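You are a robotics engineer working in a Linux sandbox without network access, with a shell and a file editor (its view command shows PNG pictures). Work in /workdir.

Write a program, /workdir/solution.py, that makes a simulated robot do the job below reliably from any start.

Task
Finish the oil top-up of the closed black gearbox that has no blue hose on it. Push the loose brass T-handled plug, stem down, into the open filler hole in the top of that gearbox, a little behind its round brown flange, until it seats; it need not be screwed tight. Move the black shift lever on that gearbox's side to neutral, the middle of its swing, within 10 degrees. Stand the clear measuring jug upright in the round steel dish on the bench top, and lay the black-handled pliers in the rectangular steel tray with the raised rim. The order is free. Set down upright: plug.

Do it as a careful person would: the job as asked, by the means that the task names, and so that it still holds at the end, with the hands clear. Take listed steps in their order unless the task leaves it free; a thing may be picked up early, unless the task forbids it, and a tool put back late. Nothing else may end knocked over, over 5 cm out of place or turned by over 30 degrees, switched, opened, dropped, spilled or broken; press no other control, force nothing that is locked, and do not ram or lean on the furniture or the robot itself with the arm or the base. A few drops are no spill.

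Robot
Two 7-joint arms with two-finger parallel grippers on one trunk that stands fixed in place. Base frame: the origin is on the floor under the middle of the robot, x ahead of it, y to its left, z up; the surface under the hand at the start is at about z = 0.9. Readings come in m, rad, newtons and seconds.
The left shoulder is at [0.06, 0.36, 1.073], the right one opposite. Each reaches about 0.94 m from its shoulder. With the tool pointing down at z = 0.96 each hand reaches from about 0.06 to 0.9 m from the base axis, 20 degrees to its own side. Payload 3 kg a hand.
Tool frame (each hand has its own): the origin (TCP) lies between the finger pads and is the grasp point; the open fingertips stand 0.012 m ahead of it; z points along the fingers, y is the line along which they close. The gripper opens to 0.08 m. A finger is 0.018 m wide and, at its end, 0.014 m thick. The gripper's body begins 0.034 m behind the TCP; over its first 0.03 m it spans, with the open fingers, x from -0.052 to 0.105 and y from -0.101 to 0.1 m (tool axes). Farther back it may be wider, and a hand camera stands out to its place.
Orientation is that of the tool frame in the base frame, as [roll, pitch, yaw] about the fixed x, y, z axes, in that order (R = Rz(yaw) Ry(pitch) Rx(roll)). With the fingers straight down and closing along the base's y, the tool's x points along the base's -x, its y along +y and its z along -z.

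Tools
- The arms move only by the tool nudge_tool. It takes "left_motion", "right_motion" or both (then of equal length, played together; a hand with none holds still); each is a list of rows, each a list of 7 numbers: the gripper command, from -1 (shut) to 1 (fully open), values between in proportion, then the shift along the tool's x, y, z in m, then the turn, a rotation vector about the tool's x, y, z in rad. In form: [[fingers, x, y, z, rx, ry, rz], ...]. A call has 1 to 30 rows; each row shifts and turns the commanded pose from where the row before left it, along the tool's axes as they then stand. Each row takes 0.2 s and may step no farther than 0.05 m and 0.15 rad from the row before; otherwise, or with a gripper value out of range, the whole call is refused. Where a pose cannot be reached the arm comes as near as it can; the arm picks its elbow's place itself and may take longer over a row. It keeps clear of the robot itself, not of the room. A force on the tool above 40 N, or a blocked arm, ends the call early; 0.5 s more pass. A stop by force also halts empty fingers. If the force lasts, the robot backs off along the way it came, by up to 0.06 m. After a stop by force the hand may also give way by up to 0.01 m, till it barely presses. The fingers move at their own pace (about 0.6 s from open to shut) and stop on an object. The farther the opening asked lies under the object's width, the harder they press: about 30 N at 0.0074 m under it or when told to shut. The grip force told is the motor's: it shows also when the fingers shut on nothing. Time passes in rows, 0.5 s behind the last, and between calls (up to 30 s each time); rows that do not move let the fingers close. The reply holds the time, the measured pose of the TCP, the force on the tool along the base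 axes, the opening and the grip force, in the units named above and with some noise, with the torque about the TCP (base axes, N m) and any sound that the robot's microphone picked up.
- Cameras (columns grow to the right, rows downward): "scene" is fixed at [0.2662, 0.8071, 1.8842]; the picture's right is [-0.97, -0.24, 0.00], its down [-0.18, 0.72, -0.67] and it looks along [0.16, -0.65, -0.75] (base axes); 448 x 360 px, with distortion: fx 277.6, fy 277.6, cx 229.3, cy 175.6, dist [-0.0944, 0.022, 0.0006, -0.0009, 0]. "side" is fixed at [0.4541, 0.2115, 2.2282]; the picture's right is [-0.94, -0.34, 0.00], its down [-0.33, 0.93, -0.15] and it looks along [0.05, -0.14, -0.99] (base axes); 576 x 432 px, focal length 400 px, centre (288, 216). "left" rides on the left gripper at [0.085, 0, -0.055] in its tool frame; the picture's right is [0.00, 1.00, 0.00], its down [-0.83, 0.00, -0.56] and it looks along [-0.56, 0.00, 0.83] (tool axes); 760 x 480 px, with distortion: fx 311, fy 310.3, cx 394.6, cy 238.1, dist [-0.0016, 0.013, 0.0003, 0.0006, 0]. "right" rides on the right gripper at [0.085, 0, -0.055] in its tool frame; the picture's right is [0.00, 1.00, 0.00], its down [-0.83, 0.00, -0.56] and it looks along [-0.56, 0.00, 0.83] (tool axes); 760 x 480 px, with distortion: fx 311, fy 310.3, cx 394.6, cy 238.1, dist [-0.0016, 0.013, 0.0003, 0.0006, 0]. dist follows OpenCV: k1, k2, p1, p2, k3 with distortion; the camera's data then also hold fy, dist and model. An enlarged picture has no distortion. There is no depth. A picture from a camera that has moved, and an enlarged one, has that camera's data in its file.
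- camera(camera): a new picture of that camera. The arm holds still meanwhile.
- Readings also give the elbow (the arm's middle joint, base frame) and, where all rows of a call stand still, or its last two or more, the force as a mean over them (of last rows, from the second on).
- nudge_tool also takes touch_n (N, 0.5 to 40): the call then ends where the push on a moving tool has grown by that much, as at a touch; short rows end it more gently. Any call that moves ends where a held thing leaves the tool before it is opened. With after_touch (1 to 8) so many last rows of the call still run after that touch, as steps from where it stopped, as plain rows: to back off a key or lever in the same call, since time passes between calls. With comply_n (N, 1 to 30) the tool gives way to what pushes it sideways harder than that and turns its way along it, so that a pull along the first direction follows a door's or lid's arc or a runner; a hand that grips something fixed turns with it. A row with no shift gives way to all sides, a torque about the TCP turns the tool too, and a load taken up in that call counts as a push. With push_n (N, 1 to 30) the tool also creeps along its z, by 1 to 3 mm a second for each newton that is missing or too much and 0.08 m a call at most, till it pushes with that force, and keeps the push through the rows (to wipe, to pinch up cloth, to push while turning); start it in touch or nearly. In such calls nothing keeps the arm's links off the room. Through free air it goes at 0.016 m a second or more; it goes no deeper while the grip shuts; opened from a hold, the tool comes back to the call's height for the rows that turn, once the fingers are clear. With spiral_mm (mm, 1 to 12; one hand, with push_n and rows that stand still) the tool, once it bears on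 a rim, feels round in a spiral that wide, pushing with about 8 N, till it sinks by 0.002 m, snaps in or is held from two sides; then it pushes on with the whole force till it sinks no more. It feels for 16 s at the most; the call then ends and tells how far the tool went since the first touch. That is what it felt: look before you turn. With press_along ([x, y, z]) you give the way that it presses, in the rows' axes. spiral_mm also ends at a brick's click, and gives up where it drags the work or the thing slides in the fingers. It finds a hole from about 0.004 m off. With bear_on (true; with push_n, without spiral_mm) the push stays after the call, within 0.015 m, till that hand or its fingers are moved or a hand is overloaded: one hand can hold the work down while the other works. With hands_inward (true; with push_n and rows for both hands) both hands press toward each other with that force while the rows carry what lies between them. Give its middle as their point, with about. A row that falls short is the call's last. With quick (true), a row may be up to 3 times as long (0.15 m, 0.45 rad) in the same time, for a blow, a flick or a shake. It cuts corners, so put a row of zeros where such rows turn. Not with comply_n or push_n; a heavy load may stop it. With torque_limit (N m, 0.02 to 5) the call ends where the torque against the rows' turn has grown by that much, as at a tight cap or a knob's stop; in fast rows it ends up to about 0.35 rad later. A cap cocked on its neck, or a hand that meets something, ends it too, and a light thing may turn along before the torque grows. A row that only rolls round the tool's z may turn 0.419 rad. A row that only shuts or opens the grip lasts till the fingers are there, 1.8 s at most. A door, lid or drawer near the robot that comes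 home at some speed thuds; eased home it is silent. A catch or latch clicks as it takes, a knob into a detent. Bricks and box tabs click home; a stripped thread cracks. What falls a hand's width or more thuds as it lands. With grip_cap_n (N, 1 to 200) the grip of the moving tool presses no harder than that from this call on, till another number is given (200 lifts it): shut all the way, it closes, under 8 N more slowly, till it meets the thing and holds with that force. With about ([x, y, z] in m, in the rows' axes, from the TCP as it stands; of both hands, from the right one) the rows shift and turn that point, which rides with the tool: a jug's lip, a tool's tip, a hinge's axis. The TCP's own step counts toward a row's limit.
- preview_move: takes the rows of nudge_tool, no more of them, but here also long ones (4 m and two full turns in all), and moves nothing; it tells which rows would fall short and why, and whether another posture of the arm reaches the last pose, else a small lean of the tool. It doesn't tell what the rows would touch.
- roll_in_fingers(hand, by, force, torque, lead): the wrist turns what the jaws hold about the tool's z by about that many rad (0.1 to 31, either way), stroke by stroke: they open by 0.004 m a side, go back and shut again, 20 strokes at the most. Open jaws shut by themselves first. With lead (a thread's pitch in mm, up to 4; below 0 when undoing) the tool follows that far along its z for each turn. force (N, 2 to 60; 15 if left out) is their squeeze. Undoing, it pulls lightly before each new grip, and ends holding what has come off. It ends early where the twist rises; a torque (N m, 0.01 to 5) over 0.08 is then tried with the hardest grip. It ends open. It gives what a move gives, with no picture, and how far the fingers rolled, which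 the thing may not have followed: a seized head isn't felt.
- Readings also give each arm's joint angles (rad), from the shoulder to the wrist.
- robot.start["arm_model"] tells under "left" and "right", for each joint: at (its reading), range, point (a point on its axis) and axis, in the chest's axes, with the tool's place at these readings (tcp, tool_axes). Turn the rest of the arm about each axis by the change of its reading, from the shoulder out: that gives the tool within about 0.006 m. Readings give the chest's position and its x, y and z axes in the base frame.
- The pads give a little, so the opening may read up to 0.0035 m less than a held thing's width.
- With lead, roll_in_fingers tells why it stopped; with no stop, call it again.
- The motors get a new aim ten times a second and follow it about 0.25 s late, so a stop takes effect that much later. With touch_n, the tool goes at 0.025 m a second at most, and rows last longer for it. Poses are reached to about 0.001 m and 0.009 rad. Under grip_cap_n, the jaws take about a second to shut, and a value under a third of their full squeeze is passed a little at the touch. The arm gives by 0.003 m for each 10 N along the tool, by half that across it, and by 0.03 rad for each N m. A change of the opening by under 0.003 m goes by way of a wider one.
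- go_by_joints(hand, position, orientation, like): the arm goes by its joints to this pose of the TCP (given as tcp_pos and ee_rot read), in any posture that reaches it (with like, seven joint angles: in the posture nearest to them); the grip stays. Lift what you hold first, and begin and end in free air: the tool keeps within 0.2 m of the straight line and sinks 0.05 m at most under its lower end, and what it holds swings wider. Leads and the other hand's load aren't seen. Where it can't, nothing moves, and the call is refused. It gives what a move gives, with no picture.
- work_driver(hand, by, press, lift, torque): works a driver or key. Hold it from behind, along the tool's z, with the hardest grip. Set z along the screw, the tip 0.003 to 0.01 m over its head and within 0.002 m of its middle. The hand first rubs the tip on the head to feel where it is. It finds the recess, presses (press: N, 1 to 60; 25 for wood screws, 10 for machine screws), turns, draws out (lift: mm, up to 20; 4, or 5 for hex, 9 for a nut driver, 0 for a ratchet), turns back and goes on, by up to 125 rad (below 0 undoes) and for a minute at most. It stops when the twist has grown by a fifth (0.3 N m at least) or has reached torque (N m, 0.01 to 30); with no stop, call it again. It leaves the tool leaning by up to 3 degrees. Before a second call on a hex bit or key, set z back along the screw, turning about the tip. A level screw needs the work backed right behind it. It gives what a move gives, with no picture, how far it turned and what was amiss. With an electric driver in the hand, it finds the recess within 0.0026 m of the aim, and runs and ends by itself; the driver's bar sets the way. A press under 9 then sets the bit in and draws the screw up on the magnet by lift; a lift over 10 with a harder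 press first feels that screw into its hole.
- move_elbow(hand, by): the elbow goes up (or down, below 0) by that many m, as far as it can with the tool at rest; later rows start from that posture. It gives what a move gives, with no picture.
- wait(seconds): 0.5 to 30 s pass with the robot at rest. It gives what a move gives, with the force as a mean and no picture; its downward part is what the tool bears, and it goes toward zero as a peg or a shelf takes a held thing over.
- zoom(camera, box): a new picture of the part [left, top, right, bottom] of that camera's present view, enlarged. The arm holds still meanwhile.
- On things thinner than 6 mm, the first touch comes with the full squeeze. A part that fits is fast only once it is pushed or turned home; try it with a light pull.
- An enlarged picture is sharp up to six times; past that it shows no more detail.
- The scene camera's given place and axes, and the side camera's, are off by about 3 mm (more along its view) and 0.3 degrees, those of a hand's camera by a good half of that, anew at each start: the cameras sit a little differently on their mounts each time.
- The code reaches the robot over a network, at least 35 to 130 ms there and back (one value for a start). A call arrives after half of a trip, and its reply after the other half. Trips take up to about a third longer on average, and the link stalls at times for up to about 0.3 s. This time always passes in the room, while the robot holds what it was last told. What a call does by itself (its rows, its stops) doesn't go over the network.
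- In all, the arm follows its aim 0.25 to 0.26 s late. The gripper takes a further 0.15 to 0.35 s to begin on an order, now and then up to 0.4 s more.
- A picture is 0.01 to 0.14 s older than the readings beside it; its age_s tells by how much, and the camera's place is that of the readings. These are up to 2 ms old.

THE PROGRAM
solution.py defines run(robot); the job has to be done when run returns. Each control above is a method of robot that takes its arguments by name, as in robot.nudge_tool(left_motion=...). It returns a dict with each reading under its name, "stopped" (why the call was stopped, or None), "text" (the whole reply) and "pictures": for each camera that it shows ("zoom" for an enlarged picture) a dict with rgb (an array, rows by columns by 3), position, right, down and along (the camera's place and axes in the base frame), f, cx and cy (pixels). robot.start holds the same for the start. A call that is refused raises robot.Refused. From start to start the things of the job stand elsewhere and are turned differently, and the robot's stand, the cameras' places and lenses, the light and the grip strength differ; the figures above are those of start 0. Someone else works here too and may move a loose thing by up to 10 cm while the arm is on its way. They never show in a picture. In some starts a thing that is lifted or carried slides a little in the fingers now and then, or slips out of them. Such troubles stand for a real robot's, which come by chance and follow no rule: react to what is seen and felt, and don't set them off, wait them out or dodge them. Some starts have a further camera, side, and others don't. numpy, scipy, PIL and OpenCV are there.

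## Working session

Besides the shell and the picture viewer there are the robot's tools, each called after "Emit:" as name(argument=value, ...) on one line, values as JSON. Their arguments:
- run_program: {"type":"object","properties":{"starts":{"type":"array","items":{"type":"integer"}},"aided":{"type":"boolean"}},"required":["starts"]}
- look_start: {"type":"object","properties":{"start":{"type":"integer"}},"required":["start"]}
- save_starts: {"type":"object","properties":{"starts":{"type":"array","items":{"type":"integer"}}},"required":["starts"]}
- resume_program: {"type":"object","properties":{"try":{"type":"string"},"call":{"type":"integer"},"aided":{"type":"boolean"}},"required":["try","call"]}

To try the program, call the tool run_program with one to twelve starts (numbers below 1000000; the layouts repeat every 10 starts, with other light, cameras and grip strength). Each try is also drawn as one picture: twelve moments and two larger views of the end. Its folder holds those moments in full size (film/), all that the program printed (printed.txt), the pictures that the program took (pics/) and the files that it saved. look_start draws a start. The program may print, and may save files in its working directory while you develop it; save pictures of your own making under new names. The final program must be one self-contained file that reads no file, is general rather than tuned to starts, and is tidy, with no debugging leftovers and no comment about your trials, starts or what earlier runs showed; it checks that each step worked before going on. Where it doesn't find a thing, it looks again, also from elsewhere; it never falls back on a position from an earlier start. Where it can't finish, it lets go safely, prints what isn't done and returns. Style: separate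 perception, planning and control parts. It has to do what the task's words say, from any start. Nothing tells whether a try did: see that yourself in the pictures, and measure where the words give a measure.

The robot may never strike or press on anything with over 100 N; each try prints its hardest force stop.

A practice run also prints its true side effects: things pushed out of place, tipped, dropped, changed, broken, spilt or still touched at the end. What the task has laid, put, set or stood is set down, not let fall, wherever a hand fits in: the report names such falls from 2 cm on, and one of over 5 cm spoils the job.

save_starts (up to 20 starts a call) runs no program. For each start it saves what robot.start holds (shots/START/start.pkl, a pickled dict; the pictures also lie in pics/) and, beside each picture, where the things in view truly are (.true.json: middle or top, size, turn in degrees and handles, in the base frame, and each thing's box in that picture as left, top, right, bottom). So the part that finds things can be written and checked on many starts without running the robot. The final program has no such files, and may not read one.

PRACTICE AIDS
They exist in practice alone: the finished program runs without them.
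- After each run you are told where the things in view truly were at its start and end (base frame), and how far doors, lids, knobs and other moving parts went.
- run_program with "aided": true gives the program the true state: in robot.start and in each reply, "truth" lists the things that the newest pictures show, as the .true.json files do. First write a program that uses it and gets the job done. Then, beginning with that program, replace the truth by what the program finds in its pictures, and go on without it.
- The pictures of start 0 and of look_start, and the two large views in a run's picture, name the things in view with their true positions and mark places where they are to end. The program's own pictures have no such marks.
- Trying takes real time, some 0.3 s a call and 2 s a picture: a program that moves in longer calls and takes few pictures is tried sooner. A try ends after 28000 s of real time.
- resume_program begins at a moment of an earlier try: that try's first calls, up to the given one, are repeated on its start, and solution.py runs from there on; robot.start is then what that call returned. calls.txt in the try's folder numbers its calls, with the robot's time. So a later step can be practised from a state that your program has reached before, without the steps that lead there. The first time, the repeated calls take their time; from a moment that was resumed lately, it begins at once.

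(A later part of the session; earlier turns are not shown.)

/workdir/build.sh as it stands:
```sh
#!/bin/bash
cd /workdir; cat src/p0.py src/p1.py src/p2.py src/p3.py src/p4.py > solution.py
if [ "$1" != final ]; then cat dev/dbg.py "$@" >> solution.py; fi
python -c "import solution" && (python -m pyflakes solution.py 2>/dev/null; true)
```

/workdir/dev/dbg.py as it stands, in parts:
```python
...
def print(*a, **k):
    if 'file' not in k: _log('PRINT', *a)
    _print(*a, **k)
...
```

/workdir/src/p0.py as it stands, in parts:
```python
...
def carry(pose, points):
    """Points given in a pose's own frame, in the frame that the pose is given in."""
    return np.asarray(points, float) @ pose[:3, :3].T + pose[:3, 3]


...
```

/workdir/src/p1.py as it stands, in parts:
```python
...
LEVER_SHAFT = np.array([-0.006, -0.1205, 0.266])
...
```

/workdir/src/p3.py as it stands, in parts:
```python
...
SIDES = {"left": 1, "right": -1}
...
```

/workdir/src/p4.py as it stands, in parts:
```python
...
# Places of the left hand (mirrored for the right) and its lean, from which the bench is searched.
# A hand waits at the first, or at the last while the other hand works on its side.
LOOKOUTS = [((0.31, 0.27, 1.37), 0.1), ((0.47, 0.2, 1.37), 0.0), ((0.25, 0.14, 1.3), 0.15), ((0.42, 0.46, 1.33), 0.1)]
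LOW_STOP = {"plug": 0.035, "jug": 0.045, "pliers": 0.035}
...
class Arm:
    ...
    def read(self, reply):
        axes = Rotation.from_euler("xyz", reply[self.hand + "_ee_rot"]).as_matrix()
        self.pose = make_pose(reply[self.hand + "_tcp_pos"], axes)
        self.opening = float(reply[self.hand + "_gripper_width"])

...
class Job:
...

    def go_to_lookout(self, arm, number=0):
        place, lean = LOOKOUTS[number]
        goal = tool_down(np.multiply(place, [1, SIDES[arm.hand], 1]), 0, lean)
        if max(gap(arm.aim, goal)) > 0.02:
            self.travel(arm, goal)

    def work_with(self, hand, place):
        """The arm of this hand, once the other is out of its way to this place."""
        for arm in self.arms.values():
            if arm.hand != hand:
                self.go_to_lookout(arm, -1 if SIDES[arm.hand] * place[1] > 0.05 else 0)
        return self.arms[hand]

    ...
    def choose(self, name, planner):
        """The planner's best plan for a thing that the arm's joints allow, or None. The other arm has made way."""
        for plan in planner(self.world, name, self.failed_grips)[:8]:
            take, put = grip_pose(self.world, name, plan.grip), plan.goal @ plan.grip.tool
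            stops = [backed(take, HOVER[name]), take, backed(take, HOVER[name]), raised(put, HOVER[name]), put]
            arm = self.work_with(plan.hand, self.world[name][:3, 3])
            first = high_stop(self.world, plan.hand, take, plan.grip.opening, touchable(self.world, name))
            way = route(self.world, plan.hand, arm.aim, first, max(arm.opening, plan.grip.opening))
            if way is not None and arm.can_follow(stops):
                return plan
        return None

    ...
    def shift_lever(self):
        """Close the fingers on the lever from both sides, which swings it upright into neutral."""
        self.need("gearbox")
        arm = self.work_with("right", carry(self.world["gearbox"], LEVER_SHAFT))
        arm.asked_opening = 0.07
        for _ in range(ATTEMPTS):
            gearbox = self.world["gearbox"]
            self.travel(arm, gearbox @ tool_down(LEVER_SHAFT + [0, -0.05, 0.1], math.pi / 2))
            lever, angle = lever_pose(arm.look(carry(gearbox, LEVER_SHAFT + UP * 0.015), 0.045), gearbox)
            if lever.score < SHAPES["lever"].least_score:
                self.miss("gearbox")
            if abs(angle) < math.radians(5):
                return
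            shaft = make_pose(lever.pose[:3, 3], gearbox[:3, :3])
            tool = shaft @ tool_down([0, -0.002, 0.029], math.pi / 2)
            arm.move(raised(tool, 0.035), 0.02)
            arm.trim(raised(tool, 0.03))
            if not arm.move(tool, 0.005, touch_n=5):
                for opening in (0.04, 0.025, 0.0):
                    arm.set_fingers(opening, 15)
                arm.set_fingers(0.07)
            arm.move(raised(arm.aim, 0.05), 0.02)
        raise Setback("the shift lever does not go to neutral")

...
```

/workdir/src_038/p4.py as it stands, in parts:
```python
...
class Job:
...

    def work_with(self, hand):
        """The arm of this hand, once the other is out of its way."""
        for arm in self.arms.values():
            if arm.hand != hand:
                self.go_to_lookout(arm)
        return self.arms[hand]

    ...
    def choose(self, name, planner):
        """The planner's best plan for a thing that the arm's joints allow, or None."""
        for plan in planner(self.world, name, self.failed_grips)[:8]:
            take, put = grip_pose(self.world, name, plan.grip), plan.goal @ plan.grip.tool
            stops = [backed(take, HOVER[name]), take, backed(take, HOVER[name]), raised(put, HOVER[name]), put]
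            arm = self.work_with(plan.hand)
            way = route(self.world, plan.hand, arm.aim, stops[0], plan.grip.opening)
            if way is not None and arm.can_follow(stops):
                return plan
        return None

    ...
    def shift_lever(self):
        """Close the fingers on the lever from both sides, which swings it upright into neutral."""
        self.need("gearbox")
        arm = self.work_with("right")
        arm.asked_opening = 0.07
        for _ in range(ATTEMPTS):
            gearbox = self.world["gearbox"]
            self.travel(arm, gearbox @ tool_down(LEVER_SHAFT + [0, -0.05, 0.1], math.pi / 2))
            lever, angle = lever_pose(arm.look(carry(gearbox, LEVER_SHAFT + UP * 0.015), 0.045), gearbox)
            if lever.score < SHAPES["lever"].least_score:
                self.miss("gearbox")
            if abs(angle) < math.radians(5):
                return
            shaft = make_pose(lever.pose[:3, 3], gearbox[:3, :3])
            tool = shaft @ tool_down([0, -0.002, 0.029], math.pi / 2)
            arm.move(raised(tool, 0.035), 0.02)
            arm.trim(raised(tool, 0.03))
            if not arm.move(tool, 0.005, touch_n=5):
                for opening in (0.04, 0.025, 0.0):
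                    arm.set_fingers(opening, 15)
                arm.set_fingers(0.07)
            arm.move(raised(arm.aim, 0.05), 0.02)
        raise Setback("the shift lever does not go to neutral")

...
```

```bash
cd /workdir && grep -h "meet the other arm" runs/015_start20/log.txt runs/044_start8/log.txt | cut -c1-300; python - <<'E'
import json,glob
for s in range(10):
    f=glob.glob(f'shots/{s}/pics/*scene*.true.json')
    if not f: continue
    t={x['name']:x for x in json.load(open(f[0]))['things']}
    g=lambda n,k: [round(v,2) for v in t[n][k][:2]] if n in t and k in t[n] else None
    print(s,'gear',g('bolted gearbox','centre'),'plug',g('oil filler plug','centre'),'jug',g('measuring jug','centre'),'dish',g('parts dish','top'),'pl',g('circlip pliers','centre'),'tray',g('drying tray','top'))
E
ls runs/039_start130; sed -n 1,12p runs/039_start130/calls.txt | cut -c1-200
```

```text
[ 20  19.9]    mv r 14  [0.2875 0.1234 1.2845] w 0.0701 j7 -0.23  ['right hand out of reach, approached as far as the arm can: row 12 (row 12: the arm would meet the other arm; short by 0.014 m and 0.052 rad)']
[168 249.6]    mv r 12  [0.3038 0.115  1.1486] w 0.05 j7 0.318  ['right hand out of reach, approached as far as the arm can: row 12 (row 12: the arm would meet the other arm; short by 0.032 m and 0.052 rad)']
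[170 251.6]    mv r 10 {'touch_n': 8} [0.3039 0.1152 1.1485] w 0.0649 j7 0.318  ['right hand out of reach, approached as far as the arm can: row 1 (row 1: the arm would meet the other arm; short by 0.003 m and 0.0 rad)']
[181 267.2]    mv r 12  [0.3048 0.1163 1.1466] w 0.0501 j7 0.283  ['right hand out of reach, approached as far as the arm can: row 12 (row 12: the arm would meet the other arm; short by 0.032 m and 0.07 rad)']
0 gear [0.69, 0.03] plug [0.44, 0.15] jug [0.4, -0.18] dish [0.61, -0.37] pl [0.57, 0.37] tray [0.4, 0.42]
1 gear [0.64, -0.02] plug [0.39, 0.1] jug [0.27, -0.12] dish [0.62, -0.31] pl [0.52, 0.32] tray [0.34, 0.28]
2 gear [0.69, 0.08] plug [0.44, 0.2] jug [0.35, -0.19] dish [0.67, -0.24] pl [0.57, 0.42] tray [0.37, 0.48]
3 gear [0.69, -0.12] plug [0.44, 0.0] jug [0.37, -0.32] dish [0.62, -0.46] pl [0.57, 0.22] tray [0.42, 0.19]
4 gear [0.64, 0.03] plug [0.39, 0.15] jug [0.29, -0.18] dish [0.55, -0.3] pl [0.52, 0.37] tray [0.35, 0.28]
5 gear [0.69, 0.08] plug [0.44, 0.2] jug [0.44, -0.12] dish [0.67, -0.19] pl [0.57, 0.42] tray [0.41, 0.51]
6 gear [0.64, 0.03] plug [0.39, 0.15] jug [0.34, -0.21] dish [0.53, -0.35] pl [0.52, 0.37] tray [0.34, 0.45]
7 gear [0.69, -0.12] plug [0.44, 0.0] jug [0.44, -0.18] dish [0.65, -0.41] pl [0.57, 0.22] tray [0.38, 0.43]
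8 gear [0.64, 0.08] plug [0.39, 0.2] jug [0.32, -0.18] dish [0.62, -0.23] pl [0.52, 0.42] tray [0.32, 0.47]
9 gear [0.69, 0.08] plug [0.44, 0.2] jug [0.39, -0.09] dish [0.6, -0.23] pl [0.57, 0.42] tray [0.38, 0.45]
calls.txt
film
film.png
pics
printed.txt
solution.py
1 1.6 s nudge_tool
2 3.0 s nudge_tool
3 3.1 s camera
4 3.2 s camera
5 4.5 s zoom
6 5.5 s zoom
7 6.0 s zoom
8 8.3 s zoom
9 13.6 s zoom
10 19.7 s zoom
11 22.1 s zoom
12 24.5 s zoom
```

View /workdir/runs/045_start18/film.png

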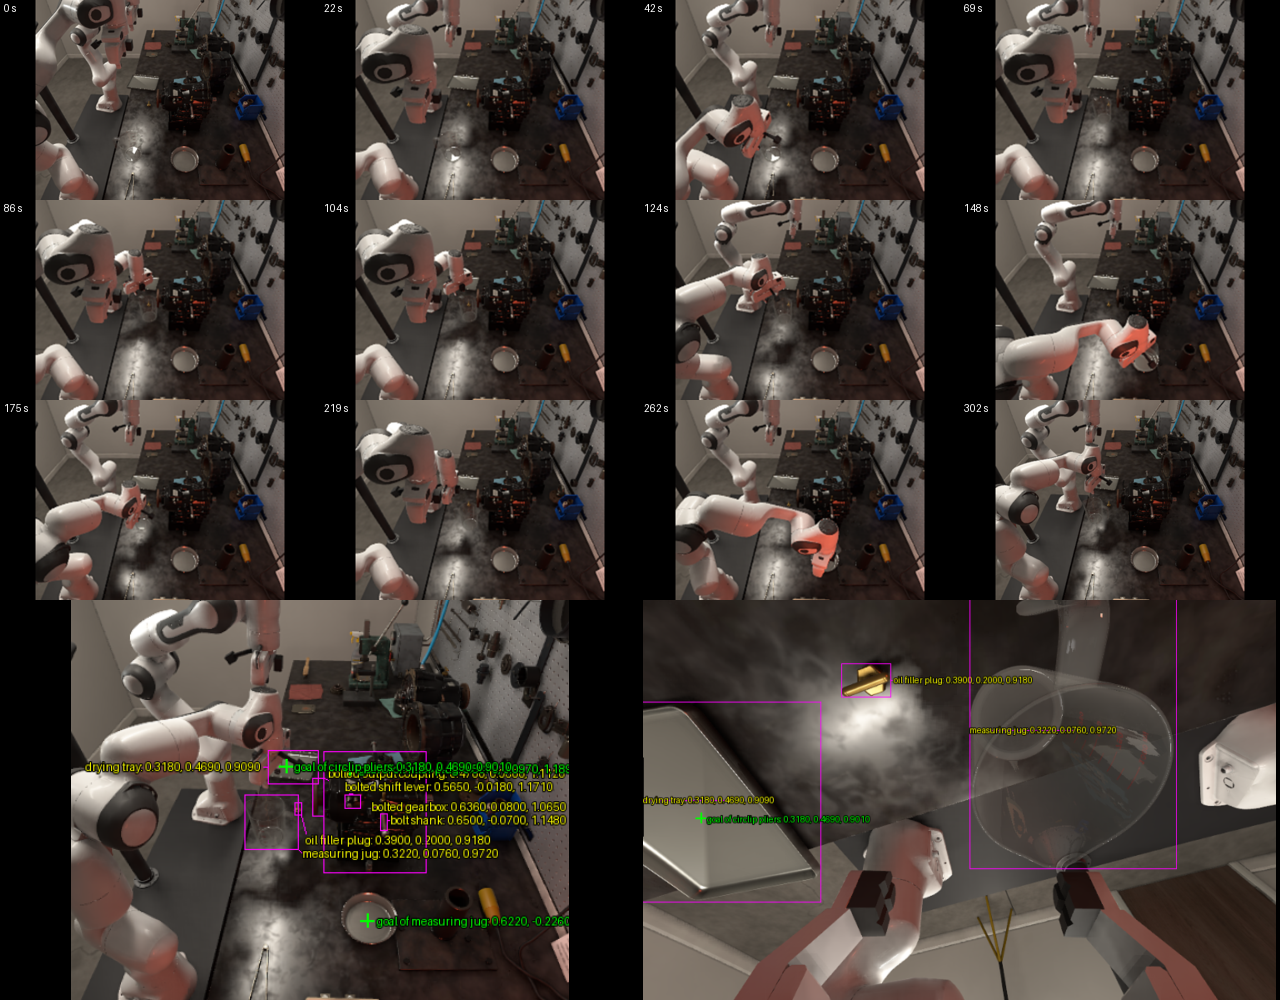

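```bash
cd /workdir && python - <<'E'
import re
s=open('src/p4.py').read()
def rep(a,b):
    global s
    assert s.count(a)==1,(a,s.count(a))
    s=s.replace(a,b)
rep('''# A hand waits at the first, or at the last while the other hand works on its side.
''','''# An idle hand waits at the last.
''')
rep('''    def go_to_lookout(self, arm, number=0):''','''    def go_to_lookout(self, arm, number=-1):''')
rep('''    def work_with(self, hand, place):
        """The arm of this hand, once the other is out of its way to this place."""
        for arm in self.arms.values():
            if arm.hand != hand:
                self.go_to_lookout(arm, -1 if SIDES[arm.hand] * place[1] > 0.05 else 0)
''','''    def work_with(self, hand):
        """The arm of this hand, once the other is out of its way."""
        for arm in self.arms.values():
            if arm.hand != hand:
                self.go_to_lookout(arm)
''')
rep('''self.work_with(plan.hand, self.world[name][:3, 3])''','''self.work_with(plan.hand)''')
rep('''self.work_with("right", carry(self.world["gearbox"], LEVER_SHAFT))''','''self.work_with("right")''')
open('src/p4.py','w').write(s)
E
grep -n "LOOKOUTS\[0\]" src/p4.py
grep -c "" /dev/null; for d in runs/*; do if [ -f $d/printed.txt ] && grep -q "slipped" $d/printed.txt; then echo "$d: $(grep -v '^\[' $d/printed.txt | tr '\n' '|' | cut -c1-260)"; fi; done; ls runs | wc -l
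```

```text
396:            if arm.aim[2, 3] < LOOKOUTS[0][0][2] - 0.1 or not arm.asked_opening:
0
runs/017_start30: plug: the plug slipped out of the fingers|plug: the plug slipped out of the fingers|plug: the plug slipped out of the fingers|plug: the plug slipped out of the fingers|done True|
runs/017_start32: plug: the plug slipped out of the fingers|plug: no free way for the left hand|plug: no free way for the left hand|plug: no free way for the left hand|plug: no free way for the left hand|plug: no free way for the left hand|plug: no free way for the left hand|pl
runs/017_start34: plug: the plug slipped out of the fingers|plug: the plug slipped out of the fingers|plug: stopped in row 1 (left hand): the held thing left the tool; the commanded pose is now the measured one|plug: the plug slipped out of the fingers|plug: the plug slipped ou
runs/017_start38: plug: the plug slipped out of the fingers|plug: no way to take the plug|plug: no way to take the plug|plug: no way to take the plug|plug: no way to take the plug|plug: no way to take the plug|plug: no way to take the plug|plug: no way to take the plug|plug: no
runs/021_start50: jug: the jug slipped out of the fingers|pliers: the pliers slipped out of the fingers|plug: the plug slipped out of the fingers|plug: the plug slipped out of the fingers|plug: no plug found|plug: no plug found|plug: no plug found|plug: no plug found|Not done: 
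runs/021_start51: jug: the jug slipped out of the fingers|jug: no jug where expected|jug: no jug where expected|jug: no jug found|jug: no jug found|jug: no jug found|pliers: the pliers slipped out of the fingers|plug: the plug slipped out of the fingers|plug: the plug slipped o
runs/021_start52: jug: the jug slipped out of the fingers|pliers: the pliers slipped out of the fingers|plug: the plug slipped out of the fingers|plug: stopped in row 7 (left hand): the held thing left the tool; the commanded pose is now the measured one|plug: the plug slipped 
runs/021_start53: jug: the jug slipped out of the fingers|jug: no jug where expected|jug: no jug where expected|jug: no jug where expected|jug: no jug found|jug: no jug found|pliers: the pliers slipped out of the fingers|pliers: no pliers found|pliers: no pliers where expected|
runs/021_start55: jug: the jug did not come to rest in the dish|jug: no dish where expected|pliers: the pliers slipped out of the fingers|plug: the plug slipped out of the fingers|plug: the plug slipped out of the fingers|
runs/024_start109: pliers: the pliers slipped out of the fingers|pliers: stopped in row 3 (left hand): the held thing left the tool; the commanded pose is now the measured one|pliers: the hand met something on its way to the pliers|pliers: the hand met something on its way to th
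runs/030_start115: jug: the jug slipped out of the fingers|
runs/030_start116: plug: the plug slipped out of the fingers|
runs/034_start5: round 0 tilt 13 True|setup the pliers slipped out of the fingers|round 1 tilt 0 True|pliers: stopped in row 8 (left hand): the held thing left the tool; the commanded pose is now the measured one|pliers: stopped in row 8 (left hand): the held thing left the to
runs/035_start1: setup the pliers slipped out of the fingers|round 0 tilt 0 True|round 1 tilt 12 True|round 2 tilt 0 True|round 3 tilt 26 True|
runs/035_start5: setup the fingers did not close on the pliers|round 0 tilt 0 True|setup the pliers slipped out of the fingers|round 1 tilt 0 True|pliers: stopped in row 8 (left hand): the held thing left the tool; the commanded pose is now the measured one|round 2 tilt 19 Tru
runs/037_start9: round 0 tilt 28 True|round 1 tilt 13 True|pliers: the fingers did not close on the pliers|round 2 tilt 8 True|setup the pliers slipped out of the fingers|round 3 tilt 0 True|
runs/038_start120: plug: the plug slipped out of the fingers|
runs/039_start133: pliers: the pliers slipped out of the fingers|pliers: the pliers slipped out of the fingers|
runs/039_start134: plug: the plug slipped out of the fingers|
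runs/039_start136: jug: no jug where expected|plug: the plug slipped out of the fingers|
148
```

View /workdir/runs/038_start126/film.png

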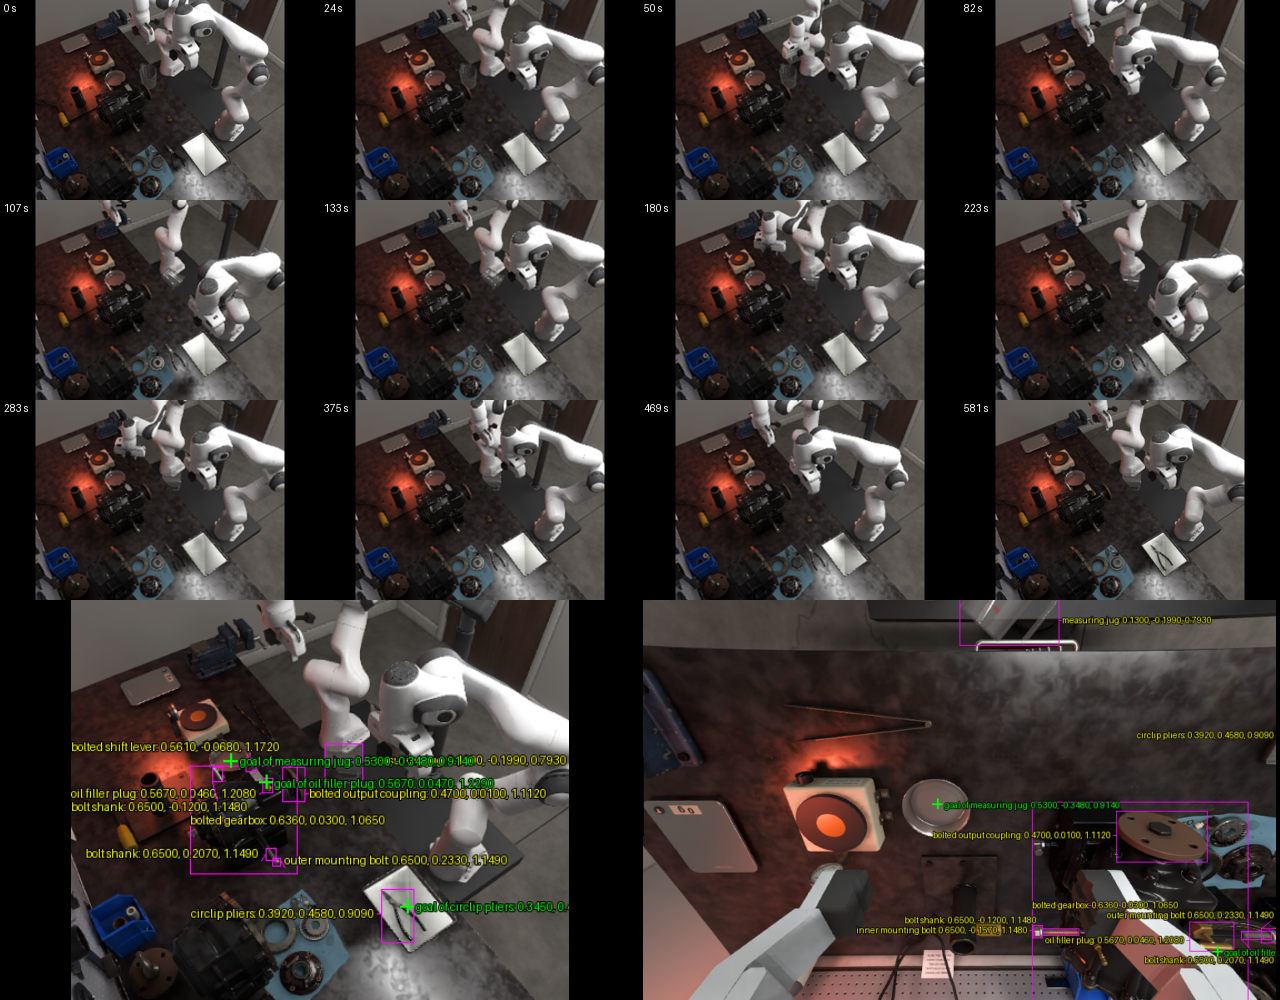

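```bash
cd /workdir && cat runs/038_start126/printed.txt; sed -n 20,70p runs/038_start126/calls.txt | cut -c1-220; ls runs/038_start126 runs/038_start126/film; ls runs/038_start126/pics | sed -n 1,80p | grep png | tr '\n' ' '; echo; cat runs/030_start115/printed.txt; ls runs/030_start115
```

```text
jug: stopped in row 8 (right hand): the held thing left the tool; the commanded pose is now the measured one
jug: no jug where expected
jug: no jug where expected
jug: no jug where expected
jug: no jug where expected
jug: no jug where expected
jug: no jug where expected
jug: no jug where expected
Not done: the jug does not stand in the dish
20 34.3 s nudge_tool
21 35.0 s nudge_tool
22 35.8 s nudge_tool
23 37.8 s nudge_tool
24 40.1 s nudge_tool
25 41.7 s nudge_tool
26 43.0 s nudge_tool
27 44.4 s nudge_tool
28 45.5 s nudge_tool
29 46.5 s nudge_tool
30 46.5 s zoom
31 47.4 s preview_move
32 49.8 s nudge_tool
33 49.8 s camera
34 52.1 s nudge_tool
35 52.2 s camera
36 53.4 s nudge_tool
37 57.2 s nudge_tool
38 57.2 s camera
39 58.9 s nudge_tool
40 60.4 s nudge_tool
41 60.5 s preview_move
42 61.3 s nudge_tool
43 63.3 s nudge_tool
44 64.4 s nudge_tool
45 66.8 s nudge_tool
46 69.5 s nudge_tool
47 70.9 s nudge_tool
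48 70.9 s camera
49 71.0 s camera
50 75.8 s zoom
51 76.4 s zoom
52 77.0 s zoom
53 77.6 s zoom
54 80.1 s nudge_tool
55 81.7 s nudge_tool
56 81.7 s camera
57 81.8 s camera
58 88.0 s zoom
59 88.7 s zoom
60 91.7 s nudge_tool
61 93.4 s nudge_tool
62 93.5 s camera
63 93.6 s camera
64 99.6 s zoom
65 100.2 s zoom
66 100.9 s zoom
67 104.2 s nudge_tool
68 106.9 s nudge_tool
69 107.0 s camera
70 107.0 s camera
runs/038_start126:
calls.txt
film
film.png
pics
printed.txt
solution.py

runs/038_start126/film:
00_0s.png
01_24s.png
02_50s.png
03_82s.png
04_107s.png
05_133s.png
06_180s.png
07_223s.png
08_283s.png
09_375s.png
10_469s.png
11_581s.png
000_left.png 000_right.png 000_scene.png 000_side.png 003_left.png 004_right.png 005_zoom.png 006_zoom.png 008_zoom.png 009_zoom.png 010_zoom.png 012_zoom.png 014_zoom.png 015_zoom.png 016_zoom.png 018_zoom.png 019_zoom.png 020_zoom.png 023_zoom.png 037_zoom.png 041_right.png 043_right.png 047_right.png 059_left.png 060_right.png 061_zoom.png 063_zoom.png 064_zoom.png 065_zoom.png 069_left.png 070_right.png 071_zoom.png 073_zoom.png 077_left.png 078_right.png 079_zoom.png 081_zoom.png 082_zoom.png 086_left.png 087_right.png 
jug: the jug slipped out of the fingers
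calls.txt
film
film.png
pics
printed.txt
solution.py
```

```bash
cd /workdir && python - <<'E'
from PIL import Image
import json
d='runs/038_start126/pics/'
fs=['037_zoom','041_right','043_right','047_right']
W=Image.new('RGB',(1520,960))
for i,f in enumerate(fs):
    im=Image.open(d+f+'.png').convert('RGB').resize((760,480)); W.paste(im,(760*(i%2),480*(i//2)))
    print(f,json.load(open(d+f+'.json')).get('position'))
W.save('v/m126.png')
E
```

```text
037_zoom [0.5488, -0.2053, 1.3216]
041_right [0.2709, -0.2801, 1.1891]
043_right [0.2778, -0.2827, 1.1235]
047_right [0.2832, -0.2823, 1.0771]
```

View /workdir/v/m126.png

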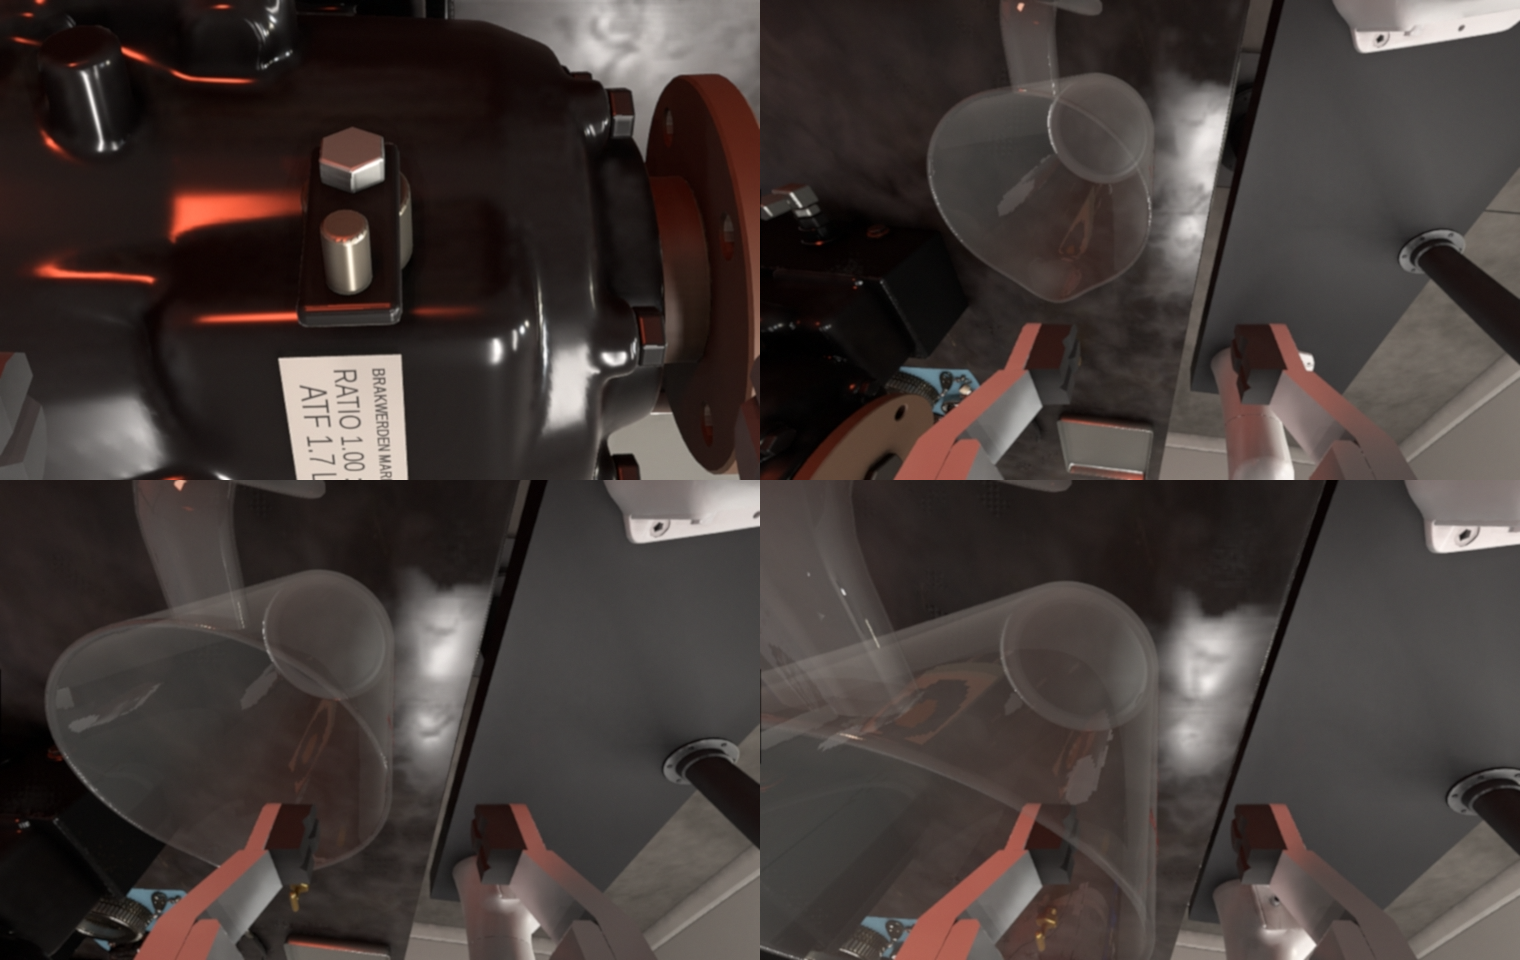

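```bash
cd /workdir && ./build.sh final && awk 'length>120{print FILENAME": "FNR}' solution.py; wc -l solution.py; python - <<'E'
import ast,re
s=open('solution.py').read(); t=ast.parse(s)
names=set()
for n in ast.walk(t):
    if isinstance(n,(ast.FunctionDef,ast.ClassDef)): names.add(n.name)
for n in t.body:
    if isinstance(n,ast.Assign):
        for x in ast.walk(n.targets[0]):
            if isinstance(x,ast.Name): names.add(x.id)
    if isinstance(n,(ast.Import,ast.ImportFrom)):
        for a in n.names: names.add(a.asname or a.name)
print([n for n in names if len(re.findall(r'\b'+n+r'\b',s))<2])
E
grep -n "open(\|truth\|_log" solution.py; rm -rf src_046; cp -r src src_046; cp solution.py dev/final_046.py
```

```text
1523 solution.py
[]
```

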